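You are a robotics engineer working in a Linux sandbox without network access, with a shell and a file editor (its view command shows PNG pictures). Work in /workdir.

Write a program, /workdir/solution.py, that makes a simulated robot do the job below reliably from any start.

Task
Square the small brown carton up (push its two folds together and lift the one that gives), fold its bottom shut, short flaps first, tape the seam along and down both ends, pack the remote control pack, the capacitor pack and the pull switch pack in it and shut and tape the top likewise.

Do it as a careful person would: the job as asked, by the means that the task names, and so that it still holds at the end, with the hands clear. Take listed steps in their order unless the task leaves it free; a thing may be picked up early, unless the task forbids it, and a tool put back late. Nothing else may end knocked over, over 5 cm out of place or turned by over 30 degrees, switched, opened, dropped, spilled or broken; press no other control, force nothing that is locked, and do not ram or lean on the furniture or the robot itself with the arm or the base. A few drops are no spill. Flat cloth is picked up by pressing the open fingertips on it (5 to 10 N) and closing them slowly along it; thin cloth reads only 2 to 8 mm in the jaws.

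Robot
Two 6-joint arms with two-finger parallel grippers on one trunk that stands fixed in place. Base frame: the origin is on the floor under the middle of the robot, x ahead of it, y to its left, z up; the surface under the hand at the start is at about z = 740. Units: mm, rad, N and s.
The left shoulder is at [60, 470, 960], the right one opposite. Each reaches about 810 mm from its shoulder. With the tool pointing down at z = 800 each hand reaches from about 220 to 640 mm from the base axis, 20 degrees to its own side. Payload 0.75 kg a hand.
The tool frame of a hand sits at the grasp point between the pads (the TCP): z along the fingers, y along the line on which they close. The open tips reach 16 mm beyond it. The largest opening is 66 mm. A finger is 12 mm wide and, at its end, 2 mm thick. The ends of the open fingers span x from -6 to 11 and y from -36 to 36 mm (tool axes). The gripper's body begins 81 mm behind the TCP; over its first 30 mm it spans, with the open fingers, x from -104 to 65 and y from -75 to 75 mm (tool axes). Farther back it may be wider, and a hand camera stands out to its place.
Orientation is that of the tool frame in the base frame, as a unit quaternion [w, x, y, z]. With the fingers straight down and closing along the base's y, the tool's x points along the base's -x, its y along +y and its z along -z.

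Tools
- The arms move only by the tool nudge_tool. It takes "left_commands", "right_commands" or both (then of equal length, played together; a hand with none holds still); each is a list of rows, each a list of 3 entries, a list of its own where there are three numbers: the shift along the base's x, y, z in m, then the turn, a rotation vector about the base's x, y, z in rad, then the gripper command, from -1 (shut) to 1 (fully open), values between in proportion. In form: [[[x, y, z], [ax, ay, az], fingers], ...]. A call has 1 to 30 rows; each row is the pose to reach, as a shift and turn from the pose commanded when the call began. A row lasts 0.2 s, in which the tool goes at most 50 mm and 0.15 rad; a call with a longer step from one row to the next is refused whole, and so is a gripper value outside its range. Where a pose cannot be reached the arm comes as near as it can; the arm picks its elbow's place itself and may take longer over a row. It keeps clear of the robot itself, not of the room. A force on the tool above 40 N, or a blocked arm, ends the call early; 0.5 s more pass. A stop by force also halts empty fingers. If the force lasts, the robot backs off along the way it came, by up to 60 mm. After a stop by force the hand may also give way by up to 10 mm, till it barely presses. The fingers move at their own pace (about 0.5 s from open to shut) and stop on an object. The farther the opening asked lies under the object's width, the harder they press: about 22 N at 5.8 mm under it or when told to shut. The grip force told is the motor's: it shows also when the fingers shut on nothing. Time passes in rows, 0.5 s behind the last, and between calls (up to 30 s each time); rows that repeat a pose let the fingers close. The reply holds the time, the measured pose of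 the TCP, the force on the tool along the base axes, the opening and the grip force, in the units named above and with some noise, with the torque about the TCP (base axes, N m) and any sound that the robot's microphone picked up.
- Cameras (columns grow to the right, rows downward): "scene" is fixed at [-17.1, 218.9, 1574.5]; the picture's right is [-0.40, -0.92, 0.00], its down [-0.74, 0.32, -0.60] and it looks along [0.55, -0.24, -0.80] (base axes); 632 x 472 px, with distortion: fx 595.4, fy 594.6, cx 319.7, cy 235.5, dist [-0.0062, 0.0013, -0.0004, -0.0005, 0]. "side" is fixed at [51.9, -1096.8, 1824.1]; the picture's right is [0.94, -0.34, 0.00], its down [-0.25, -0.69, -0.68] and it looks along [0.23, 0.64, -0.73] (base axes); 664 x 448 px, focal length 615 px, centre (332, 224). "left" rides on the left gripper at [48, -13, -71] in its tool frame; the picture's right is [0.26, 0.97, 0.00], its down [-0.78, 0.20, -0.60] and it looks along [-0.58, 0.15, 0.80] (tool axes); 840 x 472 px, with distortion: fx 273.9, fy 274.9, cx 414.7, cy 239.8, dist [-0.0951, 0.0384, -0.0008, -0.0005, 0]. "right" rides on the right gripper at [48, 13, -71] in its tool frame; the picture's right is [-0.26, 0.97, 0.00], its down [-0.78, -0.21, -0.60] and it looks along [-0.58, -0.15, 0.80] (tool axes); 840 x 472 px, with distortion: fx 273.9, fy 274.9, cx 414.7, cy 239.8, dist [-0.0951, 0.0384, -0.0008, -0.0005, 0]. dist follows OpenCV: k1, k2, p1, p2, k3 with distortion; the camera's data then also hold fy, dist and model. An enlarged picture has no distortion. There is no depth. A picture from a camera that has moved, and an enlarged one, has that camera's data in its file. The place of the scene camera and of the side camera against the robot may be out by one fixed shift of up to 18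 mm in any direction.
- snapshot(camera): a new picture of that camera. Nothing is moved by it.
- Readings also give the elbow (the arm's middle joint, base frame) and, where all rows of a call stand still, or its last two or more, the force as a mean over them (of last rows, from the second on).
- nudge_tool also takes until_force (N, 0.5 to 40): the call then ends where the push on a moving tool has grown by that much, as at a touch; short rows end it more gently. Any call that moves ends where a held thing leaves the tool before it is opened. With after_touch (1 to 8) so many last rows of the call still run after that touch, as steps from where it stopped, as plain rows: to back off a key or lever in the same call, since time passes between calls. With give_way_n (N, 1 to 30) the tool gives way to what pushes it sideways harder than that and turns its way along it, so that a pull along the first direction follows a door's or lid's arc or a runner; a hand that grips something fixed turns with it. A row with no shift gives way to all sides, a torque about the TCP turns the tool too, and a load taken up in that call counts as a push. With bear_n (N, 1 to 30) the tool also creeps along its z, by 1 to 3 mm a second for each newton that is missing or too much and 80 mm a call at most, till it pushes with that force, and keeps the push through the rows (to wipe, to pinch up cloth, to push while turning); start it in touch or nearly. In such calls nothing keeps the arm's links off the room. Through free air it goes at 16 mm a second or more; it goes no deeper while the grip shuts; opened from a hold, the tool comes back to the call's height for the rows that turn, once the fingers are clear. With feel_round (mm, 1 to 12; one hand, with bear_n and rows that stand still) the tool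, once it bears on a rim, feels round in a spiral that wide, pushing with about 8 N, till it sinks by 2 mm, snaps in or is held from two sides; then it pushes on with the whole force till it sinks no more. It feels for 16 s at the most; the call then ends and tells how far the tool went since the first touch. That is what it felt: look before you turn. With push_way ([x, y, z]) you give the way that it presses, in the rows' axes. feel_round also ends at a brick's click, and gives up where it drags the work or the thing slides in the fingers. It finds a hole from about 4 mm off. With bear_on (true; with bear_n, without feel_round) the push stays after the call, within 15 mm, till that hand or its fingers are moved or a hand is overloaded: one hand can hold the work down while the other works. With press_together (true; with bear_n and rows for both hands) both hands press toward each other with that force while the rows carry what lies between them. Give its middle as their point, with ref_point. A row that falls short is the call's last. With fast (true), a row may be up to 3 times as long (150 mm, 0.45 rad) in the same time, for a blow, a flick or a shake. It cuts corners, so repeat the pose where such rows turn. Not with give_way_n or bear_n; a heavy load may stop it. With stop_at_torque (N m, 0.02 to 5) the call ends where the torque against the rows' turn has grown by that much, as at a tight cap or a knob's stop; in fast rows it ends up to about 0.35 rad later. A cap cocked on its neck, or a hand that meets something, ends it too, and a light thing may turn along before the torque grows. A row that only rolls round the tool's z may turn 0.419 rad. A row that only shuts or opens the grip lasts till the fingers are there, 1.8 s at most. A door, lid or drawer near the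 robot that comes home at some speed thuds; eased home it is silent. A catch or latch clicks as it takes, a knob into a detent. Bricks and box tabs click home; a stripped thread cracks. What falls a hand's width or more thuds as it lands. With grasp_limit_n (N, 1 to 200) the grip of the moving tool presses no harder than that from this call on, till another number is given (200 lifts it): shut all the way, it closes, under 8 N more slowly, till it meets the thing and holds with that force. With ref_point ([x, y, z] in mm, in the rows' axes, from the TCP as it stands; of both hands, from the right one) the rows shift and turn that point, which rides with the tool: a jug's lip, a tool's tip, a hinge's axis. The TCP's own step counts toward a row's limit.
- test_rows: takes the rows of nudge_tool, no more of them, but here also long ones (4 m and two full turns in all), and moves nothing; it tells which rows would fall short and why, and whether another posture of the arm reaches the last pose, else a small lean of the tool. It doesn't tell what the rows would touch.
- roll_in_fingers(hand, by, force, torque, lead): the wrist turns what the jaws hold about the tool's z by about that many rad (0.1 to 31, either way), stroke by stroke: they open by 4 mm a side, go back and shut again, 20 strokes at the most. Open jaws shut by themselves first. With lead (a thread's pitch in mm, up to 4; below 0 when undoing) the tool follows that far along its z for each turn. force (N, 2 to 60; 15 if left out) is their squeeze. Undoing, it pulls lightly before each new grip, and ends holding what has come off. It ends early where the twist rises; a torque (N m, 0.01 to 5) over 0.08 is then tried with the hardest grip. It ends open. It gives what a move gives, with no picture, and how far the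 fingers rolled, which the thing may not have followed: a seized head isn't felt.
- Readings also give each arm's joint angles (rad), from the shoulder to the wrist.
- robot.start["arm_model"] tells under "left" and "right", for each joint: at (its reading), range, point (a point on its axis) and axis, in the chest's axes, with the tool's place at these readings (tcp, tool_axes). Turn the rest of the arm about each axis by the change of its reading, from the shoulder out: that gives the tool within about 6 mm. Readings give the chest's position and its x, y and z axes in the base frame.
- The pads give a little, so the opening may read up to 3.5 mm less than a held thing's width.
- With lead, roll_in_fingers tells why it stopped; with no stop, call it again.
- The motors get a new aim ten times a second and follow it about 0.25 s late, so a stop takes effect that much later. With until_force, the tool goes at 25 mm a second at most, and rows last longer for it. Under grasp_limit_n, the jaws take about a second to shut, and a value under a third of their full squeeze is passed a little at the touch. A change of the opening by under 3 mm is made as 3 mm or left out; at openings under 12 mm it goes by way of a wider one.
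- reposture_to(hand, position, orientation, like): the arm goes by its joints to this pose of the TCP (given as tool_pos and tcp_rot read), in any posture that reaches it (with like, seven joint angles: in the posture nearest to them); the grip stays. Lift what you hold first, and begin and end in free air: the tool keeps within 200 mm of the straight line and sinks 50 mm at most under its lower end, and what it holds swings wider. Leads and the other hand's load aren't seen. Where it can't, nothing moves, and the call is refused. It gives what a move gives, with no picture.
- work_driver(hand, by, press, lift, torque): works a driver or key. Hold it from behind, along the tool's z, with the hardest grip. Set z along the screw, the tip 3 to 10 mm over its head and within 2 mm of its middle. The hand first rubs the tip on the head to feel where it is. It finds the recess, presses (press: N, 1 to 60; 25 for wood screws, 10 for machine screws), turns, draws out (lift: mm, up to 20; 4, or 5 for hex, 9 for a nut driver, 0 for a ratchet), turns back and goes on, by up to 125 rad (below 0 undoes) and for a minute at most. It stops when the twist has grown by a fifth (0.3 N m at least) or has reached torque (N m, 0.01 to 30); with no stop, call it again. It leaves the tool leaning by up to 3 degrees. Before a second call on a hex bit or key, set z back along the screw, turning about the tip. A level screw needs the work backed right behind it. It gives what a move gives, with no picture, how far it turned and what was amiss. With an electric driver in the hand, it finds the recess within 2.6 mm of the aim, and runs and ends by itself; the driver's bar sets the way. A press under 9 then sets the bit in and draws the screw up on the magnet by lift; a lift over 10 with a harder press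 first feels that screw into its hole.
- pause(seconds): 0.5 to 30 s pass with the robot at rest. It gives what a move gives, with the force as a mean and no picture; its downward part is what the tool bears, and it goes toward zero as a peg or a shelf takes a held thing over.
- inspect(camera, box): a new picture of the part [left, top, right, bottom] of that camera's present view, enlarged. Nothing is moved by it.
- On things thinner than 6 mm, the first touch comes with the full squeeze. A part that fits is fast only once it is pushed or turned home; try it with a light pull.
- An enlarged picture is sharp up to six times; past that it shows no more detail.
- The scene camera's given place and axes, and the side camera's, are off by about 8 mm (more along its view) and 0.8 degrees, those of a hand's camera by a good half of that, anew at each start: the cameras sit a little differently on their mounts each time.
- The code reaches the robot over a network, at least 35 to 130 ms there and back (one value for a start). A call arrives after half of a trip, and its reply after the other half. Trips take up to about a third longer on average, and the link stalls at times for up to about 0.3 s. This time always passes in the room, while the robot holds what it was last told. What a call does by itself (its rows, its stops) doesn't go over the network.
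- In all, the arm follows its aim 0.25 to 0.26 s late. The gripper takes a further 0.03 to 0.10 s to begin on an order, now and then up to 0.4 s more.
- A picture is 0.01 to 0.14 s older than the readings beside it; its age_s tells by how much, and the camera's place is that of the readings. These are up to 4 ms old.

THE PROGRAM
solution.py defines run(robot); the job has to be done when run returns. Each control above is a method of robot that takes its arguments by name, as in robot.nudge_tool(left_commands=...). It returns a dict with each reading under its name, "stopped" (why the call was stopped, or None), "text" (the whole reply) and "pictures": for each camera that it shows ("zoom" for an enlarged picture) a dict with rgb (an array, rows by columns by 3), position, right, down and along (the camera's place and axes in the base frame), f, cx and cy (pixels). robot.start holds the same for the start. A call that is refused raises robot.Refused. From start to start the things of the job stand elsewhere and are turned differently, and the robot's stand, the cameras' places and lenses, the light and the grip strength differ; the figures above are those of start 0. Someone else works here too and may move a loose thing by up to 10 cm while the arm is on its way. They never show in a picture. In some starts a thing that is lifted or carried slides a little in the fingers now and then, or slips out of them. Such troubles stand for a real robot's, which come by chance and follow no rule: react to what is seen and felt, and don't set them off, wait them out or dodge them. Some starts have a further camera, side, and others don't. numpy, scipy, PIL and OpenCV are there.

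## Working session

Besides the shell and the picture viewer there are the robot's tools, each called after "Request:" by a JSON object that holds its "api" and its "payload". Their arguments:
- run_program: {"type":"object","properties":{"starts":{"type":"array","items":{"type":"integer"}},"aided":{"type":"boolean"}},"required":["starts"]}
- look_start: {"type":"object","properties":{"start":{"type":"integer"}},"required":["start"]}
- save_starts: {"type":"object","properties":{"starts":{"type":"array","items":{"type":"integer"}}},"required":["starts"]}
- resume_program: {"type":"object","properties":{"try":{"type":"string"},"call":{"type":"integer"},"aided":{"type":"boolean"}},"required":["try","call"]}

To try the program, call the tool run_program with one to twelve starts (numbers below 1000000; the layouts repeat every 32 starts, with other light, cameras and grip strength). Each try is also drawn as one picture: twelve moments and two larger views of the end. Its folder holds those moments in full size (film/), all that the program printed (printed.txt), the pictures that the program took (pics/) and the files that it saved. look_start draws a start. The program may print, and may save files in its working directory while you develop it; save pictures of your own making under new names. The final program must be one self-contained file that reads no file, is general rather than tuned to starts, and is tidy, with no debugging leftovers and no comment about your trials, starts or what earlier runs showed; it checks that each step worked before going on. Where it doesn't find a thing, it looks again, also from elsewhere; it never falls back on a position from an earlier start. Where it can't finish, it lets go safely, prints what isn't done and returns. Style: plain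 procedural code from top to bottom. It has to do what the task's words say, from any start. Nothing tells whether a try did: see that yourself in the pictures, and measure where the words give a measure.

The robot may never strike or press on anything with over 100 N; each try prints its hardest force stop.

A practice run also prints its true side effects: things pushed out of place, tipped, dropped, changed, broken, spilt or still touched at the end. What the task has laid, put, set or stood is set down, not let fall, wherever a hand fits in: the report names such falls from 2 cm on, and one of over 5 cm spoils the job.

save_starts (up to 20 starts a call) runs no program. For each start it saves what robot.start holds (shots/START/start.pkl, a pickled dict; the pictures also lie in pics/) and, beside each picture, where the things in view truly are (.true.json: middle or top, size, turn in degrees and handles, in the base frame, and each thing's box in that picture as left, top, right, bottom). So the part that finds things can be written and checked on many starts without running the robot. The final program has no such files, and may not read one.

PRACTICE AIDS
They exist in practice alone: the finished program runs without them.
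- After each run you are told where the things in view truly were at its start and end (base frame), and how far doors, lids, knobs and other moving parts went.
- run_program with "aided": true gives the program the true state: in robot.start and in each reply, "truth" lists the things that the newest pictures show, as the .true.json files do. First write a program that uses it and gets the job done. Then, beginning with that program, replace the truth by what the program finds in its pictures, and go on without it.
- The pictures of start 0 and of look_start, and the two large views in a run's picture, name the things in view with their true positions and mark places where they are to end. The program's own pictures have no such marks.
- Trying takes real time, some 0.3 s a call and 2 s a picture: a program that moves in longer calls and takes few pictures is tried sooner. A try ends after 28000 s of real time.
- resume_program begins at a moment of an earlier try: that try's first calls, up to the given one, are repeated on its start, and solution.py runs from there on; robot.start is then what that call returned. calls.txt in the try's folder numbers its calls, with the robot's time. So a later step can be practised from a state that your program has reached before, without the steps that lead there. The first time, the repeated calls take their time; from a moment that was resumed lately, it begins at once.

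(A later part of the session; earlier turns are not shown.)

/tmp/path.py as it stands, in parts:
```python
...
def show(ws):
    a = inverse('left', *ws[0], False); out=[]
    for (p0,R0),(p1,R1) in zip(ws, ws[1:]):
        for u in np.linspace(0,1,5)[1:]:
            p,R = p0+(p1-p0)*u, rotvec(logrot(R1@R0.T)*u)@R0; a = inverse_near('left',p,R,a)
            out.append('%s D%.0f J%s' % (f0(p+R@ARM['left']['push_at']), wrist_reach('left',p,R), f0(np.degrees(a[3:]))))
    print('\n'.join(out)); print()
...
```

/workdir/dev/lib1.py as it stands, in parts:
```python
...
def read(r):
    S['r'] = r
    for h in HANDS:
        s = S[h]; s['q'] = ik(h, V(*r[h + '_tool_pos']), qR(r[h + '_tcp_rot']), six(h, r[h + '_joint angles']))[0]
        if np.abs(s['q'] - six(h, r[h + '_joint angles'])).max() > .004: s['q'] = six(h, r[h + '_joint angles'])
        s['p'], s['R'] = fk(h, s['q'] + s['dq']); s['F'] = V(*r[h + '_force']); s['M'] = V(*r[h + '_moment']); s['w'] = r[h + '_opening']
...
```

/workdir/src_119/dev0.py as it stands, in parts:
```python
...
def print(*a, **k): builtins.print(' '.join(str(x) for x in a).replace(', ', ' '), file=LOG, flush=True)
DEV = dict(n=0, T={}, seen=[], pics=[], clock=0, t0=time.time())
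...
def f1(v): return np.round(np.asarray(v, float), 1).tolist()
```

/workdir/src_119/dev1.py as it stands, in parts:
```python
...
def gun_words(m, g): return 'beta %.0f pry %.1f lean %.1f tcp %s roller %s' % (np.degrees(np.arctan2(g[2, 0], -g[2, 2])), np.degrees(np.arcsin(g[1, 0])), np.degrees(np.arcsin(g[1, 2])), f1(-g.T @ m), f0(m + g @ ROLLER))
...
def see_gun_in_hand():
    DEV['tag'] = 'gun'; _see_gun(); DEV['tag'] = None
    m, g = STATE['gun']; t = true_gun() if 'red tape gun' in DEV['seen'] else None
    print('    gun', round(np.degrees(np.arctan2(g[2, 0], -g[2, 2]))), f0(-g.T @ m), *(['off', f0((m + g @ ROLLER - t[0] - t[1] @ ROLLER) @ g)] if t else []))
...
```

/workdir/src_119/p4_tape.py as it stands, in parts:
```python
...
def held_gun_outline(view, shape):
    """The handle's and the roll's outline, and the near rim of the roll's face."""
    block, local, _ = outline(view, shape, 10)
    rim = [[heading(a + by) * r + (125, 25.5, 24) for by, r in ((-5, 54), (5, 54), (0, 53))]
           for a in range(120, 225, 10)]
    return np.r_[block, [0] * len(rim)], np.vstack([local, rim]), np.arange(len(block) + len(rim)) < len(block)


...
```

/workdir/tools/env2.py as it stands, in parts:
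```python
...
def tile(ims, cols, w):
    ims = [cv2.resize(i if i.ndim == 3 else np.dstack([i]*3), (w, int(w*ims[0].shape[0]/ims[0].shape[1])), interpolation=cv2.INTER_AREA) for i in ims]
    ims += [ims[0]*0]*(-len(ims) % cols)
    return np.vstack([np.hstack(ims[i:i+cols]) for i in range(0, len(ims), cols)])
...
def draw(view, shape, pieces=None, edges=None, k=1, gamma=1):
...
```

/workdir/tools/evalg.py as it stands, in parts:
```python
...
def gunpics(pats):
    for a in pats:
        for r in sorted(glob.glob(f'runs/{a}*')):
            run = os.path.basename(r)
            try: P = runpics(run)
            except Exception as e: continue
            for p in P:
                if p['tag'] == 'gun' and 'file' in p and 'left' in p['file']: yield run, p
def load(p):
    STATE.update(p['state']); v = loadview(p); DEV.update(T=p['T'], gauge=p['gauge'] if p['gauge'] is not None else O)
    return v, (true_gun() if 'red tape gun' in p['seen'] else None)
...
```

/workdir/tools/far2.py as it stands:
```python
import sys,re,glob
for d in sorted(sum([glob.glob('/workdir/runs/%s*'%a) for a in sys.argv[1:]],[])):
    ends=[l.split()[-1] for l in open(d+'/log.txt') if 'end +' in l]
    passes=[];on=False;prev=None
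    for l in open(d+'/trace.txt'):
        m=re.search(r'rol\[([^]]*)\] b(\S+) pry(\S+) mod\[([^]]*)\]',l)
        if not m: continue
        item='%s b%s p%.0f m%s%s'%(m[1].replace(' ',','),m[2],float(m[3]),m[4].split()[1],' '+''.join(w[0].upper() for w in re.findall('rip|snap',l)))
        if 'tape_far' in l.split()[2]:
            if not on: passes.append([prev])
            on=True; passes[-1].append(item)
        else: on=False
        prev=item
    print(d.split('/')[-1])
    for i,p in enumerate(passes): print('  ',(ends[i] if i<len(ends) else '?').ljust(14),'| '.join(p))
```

Request:
{"api": "run_program", "payload": {"starts": [172,42,200,201,202], "aided": true}}

```text
start 172: the program ran to its end; ended at 433 s after 210 calls; force stops 0; side effects: none; picture: runs/121_start172/film.png
truly, at the start (base frame, mm): small brown carton middle [414.0, 132.0, 742.0], turned -106.0 degrees; remote control pack middle [558.0, -71.0, 755.0], turned -90.0 degrees; small brown carton inside top [372.0, 144.0, 818.0], turned -106.0 degrees; capacitor pack middle [596.0, -249.0, 759.0], turned -61.0 degrees; pull switch pack middle [483.0, -245.0, 757.0], turned -115.0 degrees; small brown carton back wall middle [373.0, -12.0, 751.0], turned to 178.0 degrees (shut 90.0, open 0.0); small brown carton back bottom flap middle [287.0, 12.0, 751.0], turned to 0.0 degrees (shut 90.0, open 0.0); small brown carton back top flap middle [458.0, -37.0, 751.0], turned to 0.0 degrees (shut 90.0, open 0.0); small brown carton left bottom flap middle [343.0, 189.0, 748.0], turned to 0.0 degrees (shut 90.0, open 0.0); small brown carton front bottom flap middle [329.0, 156.0, 742.0], turned to 0.0 degrees (shut 90.0, open 0.0); small brown carton left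 wall middle [424.0, 165.0, 748.0], turned to 2.0 degrees (shut 90.0, open 0.0); small brown carton left top flap middle [506.0, 142.0, 748.0], turned to 0.0 degrees (shut 90.0, open 0.0); small brown carton front top flap middle [500.0, 107.0, 742.0], turned to 0.0 degrees (shut 90.0, open 0.0); red tape gun middle [419.0, 377.0, 769.0], turned 11.0 degrees
truly, at the end (base frame, mm): small brown carton middle [321.0, -90.0, 866.0], turned -142.0 degrees; remote control pack middle [558.0, -71.0, 755.0], turned -90.0 degrees; small brown carton inside top [369.0, -151.0, 911.0], turned -142.0 degrees; capacitor pack middle [596.0, -249.0, 759.0], turned -61.0 degrees; pull switch pack middle [483.0, -245.0, 757.0], turned -115.0 degrees; small brown carton right bottom flap middle [311.0, -196.0, 913.0], turned to 90.3 degrees (shut 90.0, open 0.0); small brown carton back bottom flap middle [393.0, -181.0, 917.0], turned to 90.3 degrees (shut 90.0, open 0.0); small brown carton right wall middle [281.0, -220.0, 866.0], turned to 90.0 degrees (shut 90.0, open 0.0); small brown carton back wall middle [416.0, -211.0, 866.0], turned to 90.0 degrees (shut 90.0, open 0.0); small brown carton front bottom flap middle [345.0, -120.0, 917.0], turned to 90.3 degrees (shut 90.0, open 0.0); small brown carton left bottom flap middle [427.0, -105.0, 913.0], turned to 90.3 degrees (shut 90.0, open 0.0); small brown carton right top flap middle [281.0, -220.0, 782.0], turned to 0.0 degrees (shut 90.0, open 0.0); small brown carton back top flap middle [416.0, -211.0, 778.0], turned to 1.1 degrees (shut 90.0, open 0.0); red tape gun middle [417.0, 378.0, 769.0], turned 12.0 degrees; small brown carton left wall middle [457.0, -82.0, 866.0], turned to 90.0 degrees (shut 90.0,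 open 0.0); small brown carton front top flap middle [321.0, -90.0, 778.0], turned to -1.4 degrees (shut 90.0, open 0.0)
truly, parts that move: small brown carton back wall turns from 90 (shut) to 0 (open) degrees: 178 at the start, 45 to 178 on the way, 90 at the end; small brown carton back bottom flap turns from 90 (shut) to 0 (open) degrees: 0 at the start, 0 to 90.4 on the way, 90.3 at the end; small brown carton back top flap turns from 90 (shut) to 0 (open) degrees: 0 at the start, -1.4 to 4.7 on the way, 1.1 at the end; small brown carton left bottom flap turns from 90 (shut) to 0 (open) degrees: 0 at the start, -1.7 to 140.6 on the way, 90.3 at the end; small brown carton front bottom flap turns from 90 (shut) to 0 (open) degrees: 0 at the start, 0 to 90.4 on the way, 90.3 at the end; small brown carton left wall turns from 90 (shut) to 0 (open) degrees: 2 at the start, 2 to 135 on the way, 90 at the end; small brown carton left top flap turns from 90 (shut) to 0 (open) degrees: 0 at the start, 0 to 0 on the way, 0 at the end; small brown carton front top flap turns from 90 (shut) to 0 (open) degrees: 0 at the start, -4.1 to 2 on the way, -1.4 at the end

start 42: the program ran to its end; ended at 417 s after 210 calls; force stops 0; side effects: none; picture: runs/121_start42/film.png
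truly, at the start (base frame, mm): small brown carton middle [329.0, 128.0, 742.0], turned -81.0 degrees; remote control pack middle [557.0, 46.0, 755.0], turned -95.0 degrees; small brown carton inside top [285.0, 120.0, 818.0], turned -81.0 degrees; capacitor pack middle [559.0, -139.0, 759.0], turned -79.0 degrees; pull switch pack middle [468.0, -195.0, 757.0], turned -74.0 degrees; small brown carton back wall middle [352.0, -20.0, 751.0], turned to 178.0 degrees (shut 90.0, open 0.0); small brown carton back bottom flap middle [265.0, -35.0, 751.0], turned to 0.0 degrees (shut 90.0, open 0.0); small brown carton back top flap middle [440.0, -6.0, 751.0], turned to 0.0 degrees (shut 90.0, open 0.0); small brown carton left wall middle [323.0, 162.0, 748.0], turned to 2.0 degrees (shut 90.0, open 0.0); small brown carton left top flap middle [407.0, 176.0, 748.0], turned to 0.0 degrees (shut 90.0, open 0.0); small brown carton front top flap middle [416.0, 142.0, 742.0], turned to 0.0 degrees (shut 90.0, open 0.0); small brown carton left bottom flap middle [239.0, 149.0, 748.0], turned to 0.0 degrees (shut 90.0, open 0.0); red tape gun middle [403.0, 417.0, 769.0], turned 19.0 degrees; small brown carton front bottom flap middle [241.0, 113.0, 742.0], turned to 0.0 degrees (shut 90.0, open 0.0)
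truly, at the end (base frame, mm): small brown carton middle [310.0, -75.0, 866.0], turned -139.0 degrees; remote control pack middle [557.0, 46.0, 755.0], turned -95.0 degrees; small brown carton inside top [361.0, -133.0, 911.0], turned -139.0 degrees; capacitor pack middle [559.0, -139.0, 759.0], turned -79.0 degrees; pull switch pack middle [472.0, -202.0, 757.0], turned -71.0 degrees; small brown carton right bottom flap middle [305.0, -182.0, 913.0], turned to 90.8 degrees (shut 90.0, open 0.0); small brown carton back bottom flap middle [385.0, -164.0, 917.0], turned to 90.4 degrees (shut 90.0, open 0.0); small brown carton right wall middle [276.0, -207.0, 866.0], turned to 89.1 degrees (shut 90.0, open 0.0); small brown carton back wall middle [410.0, -193.0, 866.0], turned to 90.9 degrees (shut 90.0, open 0.0); small brown carton front bottom flap middle [336.0, -104.0, 917.0], turned to 90.4 degrees (shut 90.0, open 0.0); small brown carton left bottom flap middle [415.0, -85.0, 913.0], turned to 90.6 degrees (shut 90.0, open 0.0); small brown carton right top flap middle [276.0, -207.0, 782.0], turned to -0.0 degrees (shut 90.0, open 0.0); small brown carton back top flap middle [409.0, -191.0, 778.0], turned to 2.1 degrees (shut 90.0, open 0.0); red tape gun middle [402.0, 413.0, 769.0], turned 18.0 degrees; small brown carton left wall middle [445.0, -61.0, 866.0], turned to 89.1 degrees (shut 90.0, open 0.0); small brown carton front top flap middle [310.0, -74.0, 778.0], turned to -1.3 degrees (shut 90.0, open 0.0)
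truly, parts that move: small brown carton back wall turns from 90 (shut) to 0 (open) degrees: 178 at the start, 45 to 178 on the way, 90.9 at the end; small brown carton back bottom flap turns from 90 (shut) to 0 (open) degrees: 0 at the start, -0.9 to 90.4 on the way, 90.4 at the end; small brown carton back top flap turns from 90 (shut) to 0 (open) degrees: 0 at the start, -0.5 to 4.8 on the way, 2.1 at the end; small brown carton left wall turns from 90 (shut) to 0 (open) degrees: 2 at the start, 2 to 135 on the way, 89.1 at the end; small brown carton left top flap turns from 90 (shut) to 0 (open) degrees: 0 at the start, 0 to 0 on the way, 0 at the end; small brown carton front top flap turns from 90 (shut) to 0 (open) degrees: 0 at the start, -4.4 to 0.9 on the way, -1.3 at the end; small brown carton left bottom flap turns from 90 (shut) to 0 (open) degrees: 0 at the start, -5.7 to 141.4 on the way, 90.6 at the end; small brown carton front bottom flap turns from 90 (shut) to 0 (open) degrees: 0 at the start, -1.1 to 90.4 on the way, 90.4 at the end

start 200: the program ran to its end; ended at 438 s after 209 calls; force stops 0; side effects: none; picture: runs/121_start200/film.png
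truly, at the start (base frame, mm): small brown carton middle [417.0, 63.0, 742.0], turned -98.0 degrees; remote control pack middle [571.0, -67.0, 755.0], turned -87.0 degrees; small brown carton inside top [373.0, 69.0, 818.0], turned -98.0 degrees; capacitor pack middle [565.0, -237.0, 759.0], turned -79.0 degrees; pull switch pack middle [446.0, -291.0, 757.0], turned -82.0 degrees; small brown carton left bottom flap middle [337.0, 110.0, 748.0], turned to 0.0 degrees (shut 90.0, open 0.0); small brown carton front bottom flap middle [329.0, 75.0, 742.0], turned to 0.0 degrees (shut 90.0, open 0.0); small brown carton left wall middle [422.0, 98.0, 748.0], turned to 2.0 degrees (shut 90.0, open 0.0); small brown carton right wall middle [391.0, -120.0, 744.0], turned to 2.0 degrees (shut 90.0, open 0.0); small brown carton back top flap middle [484.0, -97.0, 751.0], turned to 0.0 degrees (shut 90.0, open 0.0); small brown carton back wall middle [396.0, -85.0, 751.0], turned to 178.0 degrees (shut 90.0, open 0.0); small brown carton left top flap middle [506.0, 86.0, 748.0], turned to 0.0 degrees (shut 90.0, open 0.0); small brown carton back bottom flap middle [308.0, -73.0, 751.0], turned to 0.0 degrees (shut 90.0, open 0.0); small brown carton front top flap middle [505.0, 51.0, 742.0], turned to 0.0 degrees (shut 90.0, open 0.0); red tape gun middle [424.0, 331.0, 769.0], turned 0.0 degrees; blue plug middle [604.0, -508.0, 746.0], turned 179.0 degrees
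truly, at the end (base frame, mm): small brown carton middle [326.0, -68.0, 866.0], turned -143.0 degrees; remote control pack middle [571.0, -67.0, 755.0], turned -87.0 degrees; small brown carton inside top [372.0, -129.0, 911.0], turned -143.0 degrees; capacitor pack middle [565.0, -237.0, 759.0], turned -79.0 degrees; pull switch pack middle [446.0, -291.0, 757.0], turned -82.0 degrees; small brown carton right bottom flap middle [313.0, -174.0, 913.0], turned to 90.0 degrees (shut 90.0, open 0.0); small brown carton back bottom flap middle [394.0, -161.0, 917.0], turned to 90.3 degrees (shut 90.0, open 0.0); small brown carton right wall middle [282.0, -197.0, 866.0], turned to 89.4 degrees (shut 90.0, open 0.0); small brown carton back wall middle [417.0, -192.0, 866.0], turned to 90.6 degrees (shut 90.0, open 0.0); small brown carton front bottom flap middle [349.0, -99.0, 917.0], turned to 90.3 degrees (shut 90.0, open 0.0); small brown carton left bottom flap middle [430.0, -86.0, 913.0], turned to 90.0 degrees (shut 90.0, open 0.0); small brown carton right top flap middle [282.0, -197.0, 782.0], turned to -0.0 degrees (shut 90.0, open 0.0); red tape gun middle [421.0, 332.0, 769.0], turned 0.0 degrees; small brown carton back top flap middle [417.0, -192.0, 778.0], turned to 0.2 degrees (shut 90.0, open 0.0); small brown carton left wall middle [461.0, -63.0, 866.0], turned to 89.4 degrees (shut 90.0, open 0.0); small brown carton front top flap middle [325.0, -67.0, 778.0], turned to -1.3 degrees (shut 90.0, open 0.0)
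truly, parts that move: small brown carton left bottom flap turns from 90 (shut) to 0 (open) degrees: 0 at the start, 0 to 141.2 on the way, 90 at the end; small brown carton front bottom flap turns from 90 (shut) to 0 (open) degrees: 0 at the start, -1.5 to 90.4 on the way, 90.3 at the end; small brown carton left wall turns from 90 (shut) to 0 (open) degrees: 2 at the start, 2 to 135 on the way, 89.4 at the end; small brown carton right wall turns from 90 (shut) to 0 (open) degrees: 2 at the start, 2 to 135 on the way, 89.4 at the end; small brown carton back top flap turns from 90 (shut) to 0 (open) degrees: 0 at the start, -0.9 to 5.6 on the way, 0.2 at the end; small brown carton back wall turns from 90 (shut) to 0 (open) degrees: 178 at the start, 45 to 178 on the way, 90.6 at the end; small brown carton left top flap turns from 90 (shut) to 0 (open) degrees: 0 at the start, 0 to 0 on the way, 0 at the end; small brown carton back bottom flap turns from 90 (shut) to 0 (open) degrees: 0 at the start, -1.5 to 90.3 on the way, 90.3 at the end

start 201: the program ran to its end; ended at 370 s after 181 calls; force stops 0; side effects: none; picture: runs/121_start201/film.png
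truly, at the start (base frame, mm): small brown carton middle [325.0, 56.0, 742.0], turned -99.0 degrees; remote control pack middle [562.0, -74.0, 755.0], turned -103.0 degrees; small brown carton inside top [281.0, 63.0, 818.0], turned -99.0 degrees; capacitor pack middle [568.0, -217.0, 759.0], turned -89.0 degrees; pull switch pack middle [481.0, -212.0, 757.0], turned -90.0 degrees; small brown carton back top flap middle [390.0, -105.0, 751.0], turned to 0.0 degrees (shut 90.0, open 0.0); small brown carton back wall middle [303.0, -92.0, 751.0], turned to 178.0 degrees (shut 90.0, open 0.0); small brown carton left wall middle [331.0, 91.0, 748.0], turned to 2.0 degrees (shut 90.0, open 0.0); small brown carton left bottom flap middle [247.0, 104.0, 748.0], turned to 0.0 degrees (shut 90.0, open 0.0); small brown carton left top flap middle [415.0, 78.0, 748.0], turned to 0.0 degrees (shut 90.0, open 0.0); small brown carton front bottom flap middle [238.0, 70.0, 742.0], turned to 0.0 degrees (shut 90.0, open 0.0); small brown carton front top flap middle [413.0, 43.0, 742.0], turned to 0.0 degrees (shut 90.0, open 0.0); small brown carton back bottom flap middle [215.0, -78.0, 751.0], turned to 0.0 degrees (shut 90.0, open 0.0); red tape gun middle [401.0, 352.0, 769.0], turned 18.0 degrees; blue plug middle [604.0, -458.0, 746.0], turned 179.0 degrees; green plug middle [640.0, -458.0, 746.0], turned 179.0 degrees
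truly, at the end (base frame, mm): small brown carton middle [304.0, -134.0, 866.0], turned -134.0 degrees; remote control pack middle [562.0, -74.0, 755.0], turned -103.0 degrees; capacitor pack middle [568.0, -217.0, 759.0], turned -89.0 degrees; pull switch pack middle [490.0, -232.0, 757.0], turned -88.0 degrees; small brown carton right bottom flap middle [307.0, -242.0, 915.0], turned to 87.8 degrees (shut 90.0, open 0.0); small brown carton back bottom flap middle [391.0, -222.0, 941.0], turned to 52.3 degrees (shut 90.0, open 0.0); small brown carton right wall middle [280.0, -269.0, 866.0], turned to 89.0 degrees (shut 90.0, open 0.0); small brown carton front bottom flap middle [326.0, -155.0, 940.0], turned to 53.3 degrees (shut 90.0, open 0.0); small brown carton back wall middle [412.0, -243.0, 866.0], turned to 91.0 degrees (shut 90.0, open 0.0); small brown carton left bottom flap middle [409.0, -136.0, 915.0], turned to 87.9 degrees (shut 90.0, open 0.0); small brown carton right top flap middle [280.0, -268.0, 782.0], turned to -0.0 degrees (shut 90.0, open 0.0); red tape gun middle [400.0, 349.0, 769.0], turned 19.0 degrees; small brown carton back top flap middle [411.0, -243.0, 778.0], turned to 1.7 degrees (shut 90.0, open 0.0); small brown carton left wall middle [437.0, -109.0, 866.0], turned to 89.0 degrees (shut 90.0, open 0.0); small brown carton front top flap middle [304.0, -134.0, 778.0], turned to -0.5 degrees (shut 90.0, open 0.0); small brown carton left top flap middle [437.0, -109.0, 782.0], turned to 0.0 degrees (shut 90.0, open 0.0)
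truly, parts that move: small brown carton back top flap turns from 90 (shut) to 0 (open) degrees: 0 at the start, 0 to 3.7 on the way, 1.7 at the end; small brown carton back wall turns from 90 (shut) to 0 (open) degrees: 178 at the start, 45 to 178 on the way, 91 at the end; small brown carton left wall turns from 90 (shut) to 0 (open) degrees: 2 at the start, 2 to 135 on the way, 89 at the end; small brown carton left bottom flap turns from 90 (shut) to 0 (open) degrees: 0 at the start, 0 to 141.4 on the way, 87.9 at the end; small brown carton left top flap turns from 90 (shut) to 0 (open) degrees: 0 at the start, 0 to 0 on the way, 0 at the end; small brown carton front bottom flap turns from 90 (shut) to 0 (open) degrees: 0 at the start, 0 to 90.4 on the way, 53.3 at the end; small brown carton front top flap turns from 90 (shut) to 0 (open) degrees: 0 at the start, -2.5 to 0.7 on the way, -0.5 at the end; small brown carton back bottom flap turns from 90 (shut) to 0 (open) degrees: 0 at the start, 0 to 90.3 on the way, 52.3 at the end

start 202: the program ran to its end; ended at 480 s after 238 calls; force stops 0; side effects: none; picture: runs/121_start202/film.png
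truly, at the start (base frame, mm): small brown carton middle [329.0, 128.0, 742.0], turned -81.0 degrees; remote control pack middle [557.0, 46.0, 755.0], turned -95.0 degrees; small brown carton inside top [285.0, 120.0, 818.0], turned -81.0 degrees; capacitor pack middle [559.0, -139.0, 759.0], turned -79.0 degrees; pull switch pack middle [468.0, -195.0, 757.0], turned -74.0 degrees; small brown carton back wall middle [352.0, -20.0, 751.0], turned to 178.0 degrees (shut 90.0, open 0.0); small brown carton back bottom flap middle [265.0, -35.0, 751.0], turned to 0.0 degrees (shut 90.0, open 0.0); small brown carton left top flap middle [407.0, 176.0, 748.0], turned to 0.0 degrees (shut 90.0, open 0.0); small brown carton back top flap middle [440.0, -6.0, 751.0], turned to 0.0 degrees (shut 90.0, open 0.0); small brown carton left wall middle [323.0, 162.0, 748.0], turned to 2.0 degrees (shut 90.0, open 0.0); small brown carton front top flap middle [416.0, 142.0, 742.0], turned to 0.0 degrees (shut 90.0, open 0.0); small brown carton left bottom flap middle [239.0, 149.0, 748.0], turned to 0.0 degrees (shut 90.0, open 0.0); red tape gun middle [403.0, 417.0, 769.0], turned 19.0 degrees; small brown carton front bottom flap middle [241.0, 113.0, 742.0], turned to 0.0 degrees (shut 90.0, open 0.0); carton leaflet middle [767.0, 78.0, 873.0], turned -104.0 degrees
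truly, at the end (base frame, mm): small brown carton middle [315.0, -71.0, 866.0], turned -140.0 degrees; remote control pack middle [557.0, 46.0, 755.0], turned -95.0 degrees; small brown carton inside top [364.0, -130.0, 911.0], turned -140.0 degrees; capacitor pack middle [559.0, -139.0, 759.0], turned -79.0 degrees; pull switch pack middle [474.0, -205.0, 757.0], turned -70.0 degrees; small brown carton right bottom flap middle [307.0, -177.0, 913.0], turned to 90.0 degrees (shut 90.0, open 0.0); small brown carton back bottom flap middle [389.0, -160.0, 917.0], turned to 90.3 degrees (shut 90.0, open 0.0); small brown carton right wall middle [278.0, -202.0, 866.0], turned to 90.0 degrees (shut 90.0, open 0.0); small brown carton back wall middle [413.0, -189.0, 866.0], turned to 90.0 degrees (shut 90.0, open 0.0); small brown carton front bottom flap middle [339.0, -100.0, 917.0], turned to 90.3 degrees (shut 90.0, open 0.0); small brown carton left bottom flap middle [421.0, -83.0, 913.0], turned to 90.0 degrees (shut 90.0, open 0.0); small brown carton right top flap middle [278.0, -202.0, 782.0], turned to 0.0 degrees (shut 90.0, open 0.0); small brown carton back top flap middle [413.0, -189.0, 778.0], turned to 0.7 degrees (shut 90.0, open 0.0); red tape gun middle [406.0, 420.0, 769.0], turned 20.0 degrees; small brown carton left wall middle [450.0, -58.0, 866.0], turned to 90.0 degrees (shut 90.0, open 0.0); small brown carton front top flap middle [314.0, -71.0, 778.0], turned to -1.3 degrees (shut 90.0, open 0.0)
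truly, parts that move: small brown carton back wall turns from 90 (shut) to 0 (open) degrees: 178 at the start, 45 to 178 on the way, 90 at the end; small brown carton back bottom flap turns from 90 (shut) to 0 (open) degrees: 0 at the start, 0 to 90.4 on the way, 90.3 at the end; small brown carton left top flap turns from 90 (shut) to 0 (open) degrees: 0 at the start, 0 to 0 on the way, -0 at the end; small brown carton back top flap turns from 90 (shut) to 0 (open) degrees: 0 at the start, -3.5 to 4.7 on the way, 0.7 at the end; small brown carton left wall turns from 90 (shut) to 0 (open) degrees: 2 at the start, 2 to 135 on the way, 90 at the end; small brown carton front top flap turns from 90 (shut) to 0 (open) degrees: 0 at the start, -4.3 to 3.9 on the way, -1.3 at the end; small brown carton left bottom flap turns from 90 (shut) to 0 (open) degrees: 0 at the start, -0.7 to 140.7 on the way, 90 at the end; small brown carton front bottom flap turns from 90 (shut) to 0 (open) degrees: 0 at the start, 0 to 90.4 on the way, 90.3 at the end
```

```bash
cd /workdir; python tools/far2.py 121 | cut -c1-330; for s in 172 42 200 201 202; do grep -E "trouble|While|Stop|STOP|Error" runs/121_start$s/log.txt; done
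```

```text
121_start172
   ?              78,18,67 b43 p-2 m2 | 96,20,70 b42 p-5 m-2 | 100,22,70 b41 p-5 m-1 | 108,20,68 b42 p-5 m-1 | 122,23,61 b41 p-3 m0 | 128,28,46 b40 p-1 m0 | 136,26,37 b40 p-0 m-1 | 126,26,39 b40 p-0 m-1 | 127,28,23 b39 p1 m-1 | 127,28,13 b39 p1 m-1 | 127,28,0 b39 p1 m-2 | 126,35,0 b35 p7 m-1 | 127,35,4 b35 p8 m-3 S
121_start200
   ?              76,11,67 b44 p-1 m-1 | 97,16,67 b43 p-3 m0 | 99,14,69 b43 p-4 m-1 | 105,15,69 b43 p-4 m-1 | 115,14,67 b43 p-4 m-1 | 127,18,48 b42 p-0 m0 | 134,18,40 b41 p-1 m-1 | 128,18,38 b41 p0 m-2 | 128,20,25 b40 p1 m-3 | 127,20,15 b40 p1 m-4 | 127,23,3 b39 p1 m-4 | 125,26,1 b38 p4 m-4 | 125,25,2 b38 p7 m-4 S
121_start201
121_start202
   ?              74,4,69 b47 p-1 m2 | 95,5,70 b45 p-4 m-1 | 99,6,69 b45 p-3 m0 R| 105,2,70 b46 p-4 m-1 | 118,2,66 b46 p-3 m-2 | 128,4,51 b46 p-0 m0 | 133,4,42 b45 p-0 m-1 | 129,4,40 b46 p-0 m1 R| 128,2,30 b45 p0 m-2 R| 127,4,17 b45 p1 m-1 R| 128,2,5 b46 p1 m-1 | 125,5,4 b44 p4 m-2 | 125,9,4 b43 p6 m-2 S
   ?              77,6,68 b47 p-1 m3 | 96,7,69 b46 p-2 m3 R| 94,8,67 b46 p-2 m3 R| 102,7,68 b46 p-2 m2 | 108,6,67 b46 p-2 m2 | 121,8,63 b46 p-1 m2 R| 127,6,57 b46 p-0 m2 | 132,8,42 b46 p-0 m3 | 128,8,41 b46 p-0 m4 R| 128,9,30 b45 p0 m2 R| 128,8,16 b45 p1 m1 R| 128,8,5 b45 p1 m1 | 124,14,5 b42 p4 m1 | 126,15,5 b42 p7 m0 S
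121_start42
   ?              70,6,68 b44 p-3 m-3 | 93,10,68 b43 p-4 m-3 R| 96,8,69 b43 p-5 m-4 R| 103,7,67 b44 p-4 m-4 | 109,7,67 b43 p-4 m-4 | 126,10,57 b42 p-2 m-6 | 129,14,43 b41 p-1 m-4 | 137,15,40 b41 p-0 m-5 | 126,14,40 b41 p-1 m-4 | 127,18,27 b39 p-0 m-4 | 127,18,16 b39 p0 m-5 | 127,18,3 b39 p0 m-5 | 125,20,3 b38 p4 m-5 | 126,19,3 b
trouble the tape gun does not hang in the hand as it should
trouble the tape gun does not hang in the hand as it should
trouble the tape gun does not hang in the hand as it should
trouble the tape gun does not hang in the hand as it should
trouble the tape gun does not hang in the hand as it should
```

```bash
cd /workdir; grep -n "^def refine" -B2 -A40 src/p2_vision.py; grep -n "^def solve" -A30 src/p2_vision.py; grep -n "^def find_edges" -A45 src/p2_vision.py; grep -n "^def view_of" -A32 src/p2_vision.py; tail -8 runs/121_start201/log.txt; grep -n "run_tape" runs/121_start201/trace.txt | cut -c1-200
```

```text
193-
194-
195:def refine(views, model, prior, spread, colour, reaches, pieces=outline, loose=0):
196-    """Fits a model to ever nearer edges. Gives its parameters and the share of its outline that is met."""
197-    x = prior
198-    for reach in reaches:
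199-        shapes = [(view, model(x, view)) for view in views]
200-        all_edges = [find_edges(view, shape, pieces(view, shape), colour, reach, loose) for view, shape in shapes]
201-        x = solve(all_edges, model, x, prior, spread, reach / 2.5)
202-    met = sum(np.sum(np.abs(misses(edges, model(x, edges['view']))) < 2.5) for edges in all_edges)
203-    return x, met / (sum(edges['in_sight'] for edges in all_edges) + 4), all_edges
204-
205-
206-def search(views, shape, about, colour, span, swing_by, step=8):
207-    """The shift (x, y) and turn on the table that lay a shape's outline best on its colour's borders."""
208-    shifts = grid(*[np.arange(-(span // step), span // step + 1) * step] * 2, [0])
209-    size = norm((shape[0] - about)[:, :2], axis=1).max() + shape[2].max()
210-    turns = np.linspace(-swing_by, swing_by, 1 + 2 * int(np.ceil(np.radians(swing_by) * size / step / 1.5)))
211-    scores = np.zeros((len(turns), len(shifts)))
212-    for view in views:
213-        blur = step * view['lens'][0] / norm(about - view['position']) / 2.5
214-        image = feature(view, colour, round(max(1, blur)))
215-        for row, by in zip(scores, turns):
216-            turned = moved(shape, rz(by), about, about)
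217-            pieces = outline(view, turned, 30)
218-            start, end, inside = piece_points(turned, pieces)[pieces[2]].transpose(1, 0, 2)
219-            middle = (start + end) / 2
220-            inner, outer = (sample(image, project(view, middle + (inside - middle) * d + shifts[:, None]))
221-                            for d in (.8 * step, -.8 * step))
222-            row += np.nansum(np.tanh((inner - outer) / .12), 1)
223-    best = np.unravel_index(scores.argmax(), scores.shape)
224-    return V(*shifts[best[1]][:2], turns[best[0]])
225-
226-
227-# ---------------------------------------------------------------- the carton
228-# Its axes: u along the long walls, v across, w along the tube. `square` is the angle at its folds.
229-# Flaps go round from a long one, at the +w end first; 0 is in line with the wall, 90 is shut.
230-
231-LONG, WIDE, BOARD = 220.0, 150.0, 3.5
232-LONG_FLAPS, SHORT_FLAPS = [4, 6], [5, 7]    # in a state's `fit`: x, y, yaw, square and the four flaps
233-
234-
235-def carton_blocks(square, flaps):
184:def solve(all_edges, model, start, prior, spread, tolerance):
185-    """The parameters for which model(parameters, view) lies on the edges found; stray ones count little."""
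186-    def residuals(x):
187-        parts = [(x - prior) / spread]
188-        for edges in all_edges:
189-            miss = misses(edges, model(x, edges['view'])) / tolerance
190-            parts.append(edges['weight'] * miss / (1 + miss * miss) ** .4)
191-        return np.concatenate(parts)
192-    return least_squares(residuals, start, x_scale=spread, ftol=1e-3, max_nfev=15).x
193-
194-
195-def refine(views, model, prior, spread, colour, reaches, pieces=outline, loose=0):
196-    """Fits a model to ever nearer edges. Gives its parameters and the share of its outline that is met."""
197-    x = prior
198-    for reach in reaches:
199-        shapes = [(view, model(x, view)) for view in views]
200-        all_edges = [find_edges(view, shape, pieces(view, shape), colour, reach, loose) for view, shape in shapes]
201-        x = solve(all_edges, model, x, prior, spread, reach / 2.5)
202-    met = sum(np.sum(np.abs(misses(edges, model(x, edges['view']))) < 2.5) for edges in all_edges)
203-    return x, met / (sum(edges['in_sight'] for edges in all_edges) + 4), all_edges
204-
205-
206-def search(views, shape, about, colour, span, swing_by, step=8):
207-    """The shift (x, y) and turn on the table that lay a shape's outline best on its colour's borders."""
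208-    shifts = grid(*[np.arange(-(span // step), span // step + 1) * step] * 2, [0])
209-    size = norm((shape[0] - about)[:, :2], axis=1).max() + shape[2].max()
210-    turns = np.linspace(-swing_by, swing_by, 1 + 2 * int(np.ceil(np.radians(swing_by) * size / step / 1.5)))
211-    scores = np.zeros((len(turns), len(shifts)))
212-    for view in views:
213-        blur = step * view['lens'][0] / norm(about - view['position']) / 2.5
214-        image = feature(view, colour, round(max(1, blur)))
165:def find_edges(view, shape, pieces, colour, reach, loose):
166-    """The picture's edges within `reach` pixels of the pieces, and how many pieces were in sight."""
167-    across, strength, middle, normal = edge_profiles(view, shape, pieces, colour, reach + 1, loose)
168-    in_sight = np.isfinite(strength[:, len(across) // 2])
169-    before, here, after = strength[:, :-2], strength[:, 1:-1], strength[:, 2:]
170-    peaks = np.where((here >= before) & (here > after) & (here > .08), here, 0)
171-    rank = np.tanh(peaks / .3) * np.exp(-.5 * (across[1:-1] / reach) ** 2)
172-    found = np.flatnonzero(in_sight & (rank.max(1) > 0))
173-    at = found, rank[found].argmax(1)
174-    offset = across[1:-1][at[1]] + .25 * (after[at] - before[at]) / (2 * here[at] - before[at] - after[at])
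175-    return dict(view=view, pieces=tuple(part[found] for part in pieces), normal=normal[found], in_sight=in_sight.sum(),
176-                pixel=middle[found] + offset[:, None] * normal[found], weight=np.tanh(here[at] / .25))
177-
178-
179-def misses(edges, shape):
180-    middles = piece_points(shape, edges['pieces'])[:, :2].mean(1)
181-    return np.sum((project(edges['view'], middles) - edges['pixel']) * edges['normal'], 1)
182-
183-
184-def solve(all_edges, model, start, prior, spread, tolerance):
185-    """The parameters for which model(parameters, view) lies on the edges found; stray ones count little."""
186-    def residuals(x):
187-        parts = [(x - prior) / spread]
188-        for edges in all_edges:
189-            miss = misses(edges, model(x, edges['view'])) / tolerance
190-            parts.append(edges['weight'] * miss / (1 + miss * miss) ** .4)
191-        return np.concatenate(parts)
192-    return least_squares(residuals, start, x_scale=spread, ftol=1e-3, max_nfev=15).x
193-
194-
195-def refine(views, model, prior, spread, colour, reaches, pieces=outline, loose=0):
196-    """Fits a model to ever nearer edges. Gives its parameters and the share of its outline that is met."""
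197-    x = prior
198-    for reach in reaches:
199-        shapes = [(view, model(x, view)) for view in views]
200-        all_edges = [find_edges(view, shape, pieces(view, shape), colour, reach, loose) for view, shape in shapes]
201-        x = solve(all_edges, model, x, prior, spread, reach / 2.5)
202-    met = sum(np.sum(np.abs(misses(edges, model(x, edges['view']))) < 2.5) for edges in all_edges)
203-    return x, met / (sum(edges['in_sight'] for edges in all_edges) + 4), all_edges
204-
205-
206-def search(views, shape, about, colour, span, swing_by, step=8):
207-    """The shift (x, y) and turn on the table that lay a shape's outline best on its colour's borders."""
208-    shifts = grid(*[np.arange(-(span // step), span // step + 1) * step] * 2, [0])
209-    size = norm((shape[0] - about)[:, :2], axis=1).max() + shape[2].max()
210-    turns = np.linspace(-swing_by, swing_by, 1 + 2 * int(np.ceil(np.radians(swing_by) * size / step / 1.5)))
66:def view_of(name, picture):
67-    """A picture with its camera where, as far as is known, it truly is."""
68-    axes = np.column_stack([picture[k] for k in ('right', 'down', 'along')])
69-    view = dict(name=name, rgb=picture['rgb'], position=V(*picture['position']), axes=axes, features={},
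70-                lens=(picture['f'], picture.get('fy', picture['f']), picture['cx'], picture['cy'],
71-                      *picture.get('dist', (0, 0, 0, 0))[:4]))
72-    if name in HANDS:
73-        arm = ARM[name]
74-        if 'told_mount' not in arm:
75-            arm['mount'] = arm['told_mount'] = (view['position'] - arm['p']) @ arm['R'], arm['R'].T @ axes
76-        R = axes @ arm['told_mount'][1].T
77-        view['read'] = inverse_near(name, view['position'] - R @ arm['told_mount'][0], R, arm['read'])
78-        view['position'], view['axes'] = camera_pose(name, view['read'], arm['offset'], arm['mount'])
79-    view['hidden'] = robot_mask(view)
80-    return view
81-
82-
83-def snapshot(name):
84-    return view_of(name, call('snapshot', camera=name)['pictures'][name])
85-
86-
87-def feature(view, colour, blur=1.0):
88-    """How much of a colour each pixel has; nan where the robot hides it."""
89-    key = (*colour, blur)
90-    if key not in view['features']:
91-        image = np.log(view['rgb'] + np.float32(12)) @ np.float32(colour)
92-        view['features'][key] = np.where(view['hidden'], np.float32('nan'), cv2.GaussianBlur(image, (0, 0), blur))
93-    return view['features'][key]
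94-
95-
96-# ---------------------------------------------------------------- fitting shapes to edges
97-# A shape is a set of blocks: (middles, axes, half sizes). Its outline in a view is a set of short
98-# pieces: (block, [start, end, a point toward the inside] in its axes, whether the room lies behind).
    carton [331 18 40 90 83 89 89 90] m0.79 | off [0 -5 -1 0 -7 -1 -1 -1] dz 0
07 take_gun call 150 t 303
    gun 48 [-49 -17 -15] off [-1 -4 0]
TEST twist 8 late 0
08 run_tape call 167 t 335 0
trouble the tape gun does not hang in the hand as it should
09 put_gun_back call 169 t 340
END call 181 t 370 real 432
86:168 339 run_tape+7 l[206 -102 1123] F[0 0 -2] w22 c[330 24 41 90 90 91 90 91] z866 rol[-157 -1 67] b48 pry-0.8 mod[-156 2 67] aim[254 186 34]
```

```bash
cd /workdir; cat tools/evalg.py; cat tools/env2.py; ls runs/121_start201/pics | tail -8
```

```text
exec(open('/workdir/tools/env2.py').read())
def gunpics(pats):
    for a in pats:
        for r in sorted(glob.glob(f'runs/{a}*')):
            run = os.path.basename(r)
            try: P = runpics(run)
            except Exception as e: continue
            for p in P:
                if p['tag'] == 'gun' and 'file' in p and 'left' in p['file']: yield run, p
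def load(p):
    STATE.update(p['state']); v = loadview(p); DEV.update(T=p['T'], gauge=p['gauge'] if p['gauge'] is not None else O)
    return v, (true_gun() if 'red tape gun' in p['seen'] else None)
if __name__ == '__main__':
    exec(os.environ.get('P',''))
    _refine = refine
    def refine(*a, **k):
        r = _refine(*a, **k); DEV.setdefault('fits', []).append(r); return r
    E = []; ims = []
    for run, p in gunpics([a for a in sys.argv[1:] if a[0] == '0']):
        v, t = load(p); DEV['fits'] = []; snapshot = lambda h: v
        try: see_gun_in_hand(); ok = True
        except RuntimeError: ok = False
        x, met, ed = max(DEV['fits'], key=lambda f: f[1]); m, g = STATE['gun']
        if t is None: continue
        off = (m + g @ ROLLER - t[0] - t[1] @ ROLLER) @ g
        if ok: E.append(np.r_[off, p['step'] == 'run_tape', met])
        if 'v' in sys.argv or not ok or abs(off[2]) > 11: print(run, p['n'], p['step'][:4], 'met %.2f' % met, f1(x), 'off', f0(off), '|', gun_words(*t))
    E = np.array(E)
    for k in (0, 1): print(k, (E[:, 3] == k).sum(), 'mean', E[E[:, 3] == k, :3].mean(0), 'sd', E[E[:, 3] == k, :3].std(0), 'met', np.percentile(E[E[:, 3] == k, 4], (0, 10, 50)))
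import os, sys, pickle, glob, json
os.chdir('/workdir')
for _f in sorted(glob.glob('/workdir/src/p[0-9]_*.py')): exec(compile(open(_f).read(), _f, 'exec'))
np.set_printoptions(precision=2, suppress=True, linewidth=200)
def short(n): return n.replace('small brown carton', 'c').replace(' flap', '')
def shot(s):
    d = pickle.load(open(f'/workdir/shots/{s}/start.pkl', 'rb')); T = {}
    for f in glob.glob(f'/workdir/shots/{s}/pics/*.true.json'):
        for t in json.load(open(f))['things']: T[short(t['name'])] = t
    return d, T
def show(im, name='a'): cv2.imwrite(f'/workdir/view/{name}.png', np.ascontiguousarray(im[:, :, ::-1] if im.ndim == 3 else im))
def tile(ims, cols, w):
    ims = [cv2.resize(i if i.ndim == 3 else np.dstack([i]*3), (w, int(w*ims[0].shape[0]/ims[0].shape[1])), interpolation=cv2.INTER_AREA) for i in ims]
    ims += [ims[0]*0]*(-len(ims) % cols)
    return np.vstack([np.hstack(ims[i:i+cols]) for i in range(0, len(ims), cols)])
class Fake:
    def __init__(s, d): s.start = d
def setarms(d):
    STATE.clear(); STATE.update(heard='')
    for arm in ARM.values():
        arm.clear(); arm.update(offset=np.zeros(6), holds=[], grip=1.0, push_at=O, load=0.0, load_at=O)
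    take_readings(d)
    for h in HANDS: set_aim(h, ARM[h]['read'])
def draw(view, shape, pieces=None, edges=None, k=1, gamma=1):
    im = (255*(view['rgb']/255.)**gamma).astype(np.uint8); im[view['hidden']] = im[view['hidden']]//2 + np.uint8([0,0,70])
    im = cv2.resize(im, None, fx=k, fy=k, interpolation=cv2.INTER_CUBIC)
    if shape is not None:
        if pieces is None: pieces = outline(view, shape)
        a, b, n = piece_pixels(view, shape, pieces); q = lambda p: tuple(int(v) for v in np.clip((p*k+(k-1)/2)*16, -1e5, 1e5))
        for s, e, o in zip(a, b, pieces[2]): cv2.line(im, q(s), q(s*.3+e*.7), (0,0,255) if o else (0,200,0), 1, cv2.LINE_AA, 4)
        if edges:
            for p in edges['pixel']: cv2.circle(im, q(p), 24, (255,0,255), -1, cv2.LINE_AA, 4)
    return im
def runpics(run):
    P = pickle.load(open(f'/workdir/runs/{run}/pics.pkl', 'rb')); F = [f for f in sorted(glob.glob(f'/workdir/runs/{run}/pics/*.png'), key=lambda f: int(os.path.basename(f).split('_')[0])) if not os.path.basename(f).startswith('000_')]
    for p, f in zip(P, F): p['file'] = f
    return P
def loadview(p, keep=()):
    for h in HANDS:
        k = {a: ARM[h][a] for a in keep if a in ARM[h]}; ARM[h].update(p['arms'][h]); ARM[h].update(k)
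        ARM[h]['p'], ARM[h]['R'] = tool(h, ARM[h]['read'] + ARM[h]['offset'])
    return view_of(p['cam'], dict(p['meta'], rgb=cv2.imread(p['file'])[:, :, ::-1].copy()))
def flat_truth(T):
    if 'c left wall' in T and 'c right wall' in T:
        a, b = V(*T['c left wall']['centre']), V(*T['c right wall']['centre'])
        return V(*((a+b)/2)[:2], np.degrees(np.arctan2(*(a-b)[1::-1])))
    y = T['c inside']['yaw']; return V(*(V(*T['c left wall']['centre']) + heading(y)*110)[:2], y+180)
DEV = {}
_d = open('/workdir/src/dev1.py').read(); exec(_d[:_d.index('_survey = survey')])
def looks(run):
    """groups of carton pictures: (views' records, truth, guesses)"""
    out = []
    for p in runpics(run):
        if p['tag'] != 'carton': continue
        if out and p['n'] - out[-1][-1]['n'] <= 3 and p['cam'] != out[-1][-1]['cam'] and len(out[-1]) < 2: out[-1].append(p)
        else: out.append([p])
    return out
def truth_of(g): return true_carton(g[-1]['T'], gauge=g[-1]['gauge'] if g[-1]['gauge'] is not None else O)
def views_of(g):
    STATE.update(g[-1]['state']); return [loadview(p) for p in g]
def f0(v): return np.round(np.asarray(v, float)).astype(int).tolist()
def f1(v): return np.round(np.asarray(v, float), 1).tolist()
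185_left.json
185_left.png
191_left.json
191_left.png
199_left.json
199_left.png
202_left.json
202_left.png
```

```bash
cd /workdir; cat > /tmp/g1.py <<'E'
import sys
src=open('/workdir/tools/evalg.py').read(); exec(src[:src.index("if __name__")])
_refine = refine
def refine(*a, **k):
    r = _refine(*a, **k); DEV.setdefault('fits', []).append((r, a)); return r
ims=[]
for run, p in gunpics(sys.argv[1:]):
    v, t = load(p); DEV['fits'] = []; snapshot = lambda h: v
    try: see_gun_in_hand(); ok = True
    except RuntimeError: ok = False
    (x, met, ed), a = max(DEV['fits'], key=lambda f: f[0][1])
    print(run, p['n'], p['step'][:4], ok, 'met %.2f' % met, f1(x), '|', gun_words(*t) if t else '', [round(f[0][1],2) for f in DEV['fits']])
    vv=a[0][0]; sh=a[1](x, vv); ims.append(draw(dict(vv, hidden=np.zeros(vv['rgb'].shape[:2],bool)), sh, held_gun_outline(vv, sh), ed[0], 1, .6)[:, 200:700])
show(tile(ims, 4, 480), 'g')
E
python /tmp/g1.py 121
```

```text
121_start172 165 take True met 0.53 [47.9, -55.5, -11.0, -2.1, -0.0] | beta 47 pry -0.2 lean -1.9 tcp [-53.6, -17.5, -13.4] roller [142, 29, 132] [np.float64(0.53), np.float64(0.26), np.float64(0.47), np.float64(0.27), np.float64(0.43)]
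121_start172 168 run_ True met 0.47 [47.7, -55.9, -11.3, -1.7, 0.0] | beta 47 pry -1.2 lean 0.7 tcp [-50.2, -13.7, -12.7] roller [138, 30, 132] [np.float64(0.47), np.float64(0.25), np.float64(0.47), np.float64(0.26), np.float64(0.41)]
121_start172 198 run_ False met 0.23 [48.0, -57.0, -13.6, -0.9, -0.0] | beta 47 pry 3.4 lean 0.7 tcp [-52.6, -15.0, -13.5] roller [140, 44, 129] [np.float64(0.23), np.float64(0.19), np.float64(0.23), np.float64(0.16), np.float64(0.04)]
121_start200 164 take True met 0.55 [48.0, -51.0, -12.7, -2.1, -0.2] | beta 47 pry -0.1 lean -0.4 tcp [-49.8, -17.8, -12.8] roller [139, 29, 129] [np.float64(0.55), np.float64(0.45), np.float64(0.5), np.float64(0.08), np.float64(0.54)]
121_start200 167 run_ True met 0.61 [47.8, -51.5, -12.2, -0.1, -0.0] | beta 47 pry -0.8 lean 1.9 tcp [-48.9, -16.0, -13.0] roller [137, 29, 131] [np.float64(0.61), np.float64(0.5), np.float64(0.41), np.float64(0.34), np.float64(0.35)]
121_start200 197 run_ False met 0.18 [41.1, -44.2, 8.2, -1.5, -0.0] | beta 48 pry 5.3 lean -0.1 tcp [-52.8, -18.2, -13.0] roller [137, 47, 131] [np.float64(0.11), np.float64(0.18), np.float64(0.15), np.float64(0.18), np.float64(0.08)]
121_start201 166 take True met 0.62 [47.6, -48.8, -15.5, 0.3, 0.2] | beta 48 pry -0.9 lean -1.1 tcp [-49.9, -18.1, -14.6] roller [139, 26, 130] [np.float64(0.61), np.float64(0.62), np.float64(0.32), np.float64(0.36), np.float64(0.26)]
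121_start201 169 run_ False met 0.29 [47.8, -49.5, -14.4, -0.1, -0.1] | beta 48 pry -0.8 lean -0.7 tcp [-50.0, -15.1, -12.4] roller [138, 30, 132] [np.float64(0.29), np.float64(0.24), np.float64(0.2), np.float64(0.21), np.float64(0.24)]
121_start202 163 take True met 0.64 [48.3, -47.9, -13.3, -1.1, 0.0] | beta 49 pry 0.2 lean 1.6 tcp [-47.9, -16.5, -12.5] roller [132, 32, 133] [np.float64(0.53), np.float64(0.64), np.float64(0.39), np.float64(0.26), np.float64(0.54)]
121_start202 166 run_ True met 0.38 [48.2, -47.8, -13.0, -0.4, 0.0] | beta 48 pry -0.3 lean -0.4 tcp [-44.9, -14.4, -12.4] roller [133, 32, 129] [np.float64(0.38), np.float64(0.3), np.float64(0.24), np.float64(0.21), np.float64(0.27)]
121_start202 196 run_ True met 0.38 [47.7, -53.6, -10.3, -0.5, -0.2] | beta 48 pry 1.9 lean -0.4 tcp [-47.6, -15.5, -13.4] roller [134, 38, 129] [np.float64(0.38), np.float64(0.26), np.float64(0.18), np.float64(0.24), np.float64(0.11)]
121_start202 226 run_ False met 0.26 [47.7, -56.2, -12.3, -0.3, -0.1] | beta 48 pry 1.5 lean 1.3 tcp [-51.3, -15.0, -12.9] roller [137, 38, 132] [np.float64(0.26), np.float64(0.2), np.float64(0.25), np.float64(0.15), np.float64(0.06)]
121_start42 164 take True met 0.37 [47.8, -49.9, -12.5, -7.3, 0.0] | beta 48 pry -0.8 lean -3.5 tcp [-49.5, -14.4, -11.8] roller [137, 30, 132] [np.float64(0.33), np.float64(0.33), np.float64(0.18), np.float64(0.29), np.float64(0.37)]
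121_start42 167 run_ True met 0.47 [48.1, -49.9, -11.9, -0.5, 0.0] | beta 48 pry -0.8 lean -0.5 tcp [-47.9, -14.6, -10.4] roller [134, 30, 132] [np.float64(0.47), np.float64(0.43), np.float64(0.19), np.float64(0.2), np.float64(0.26)]
121_start42 198 run_ False met 0.18 [48.1, -56.3, -10.4, -0.8, 0.0] | beta 48 pry 3.8 lean -5.1 tcp [-51.3, -16.2, -10.2] roller [136, 43, 131] [np.float64(0.18), np.float64(0.07), np.float64(0.15), np.float64(0.04), np.float64(0.13)]
```

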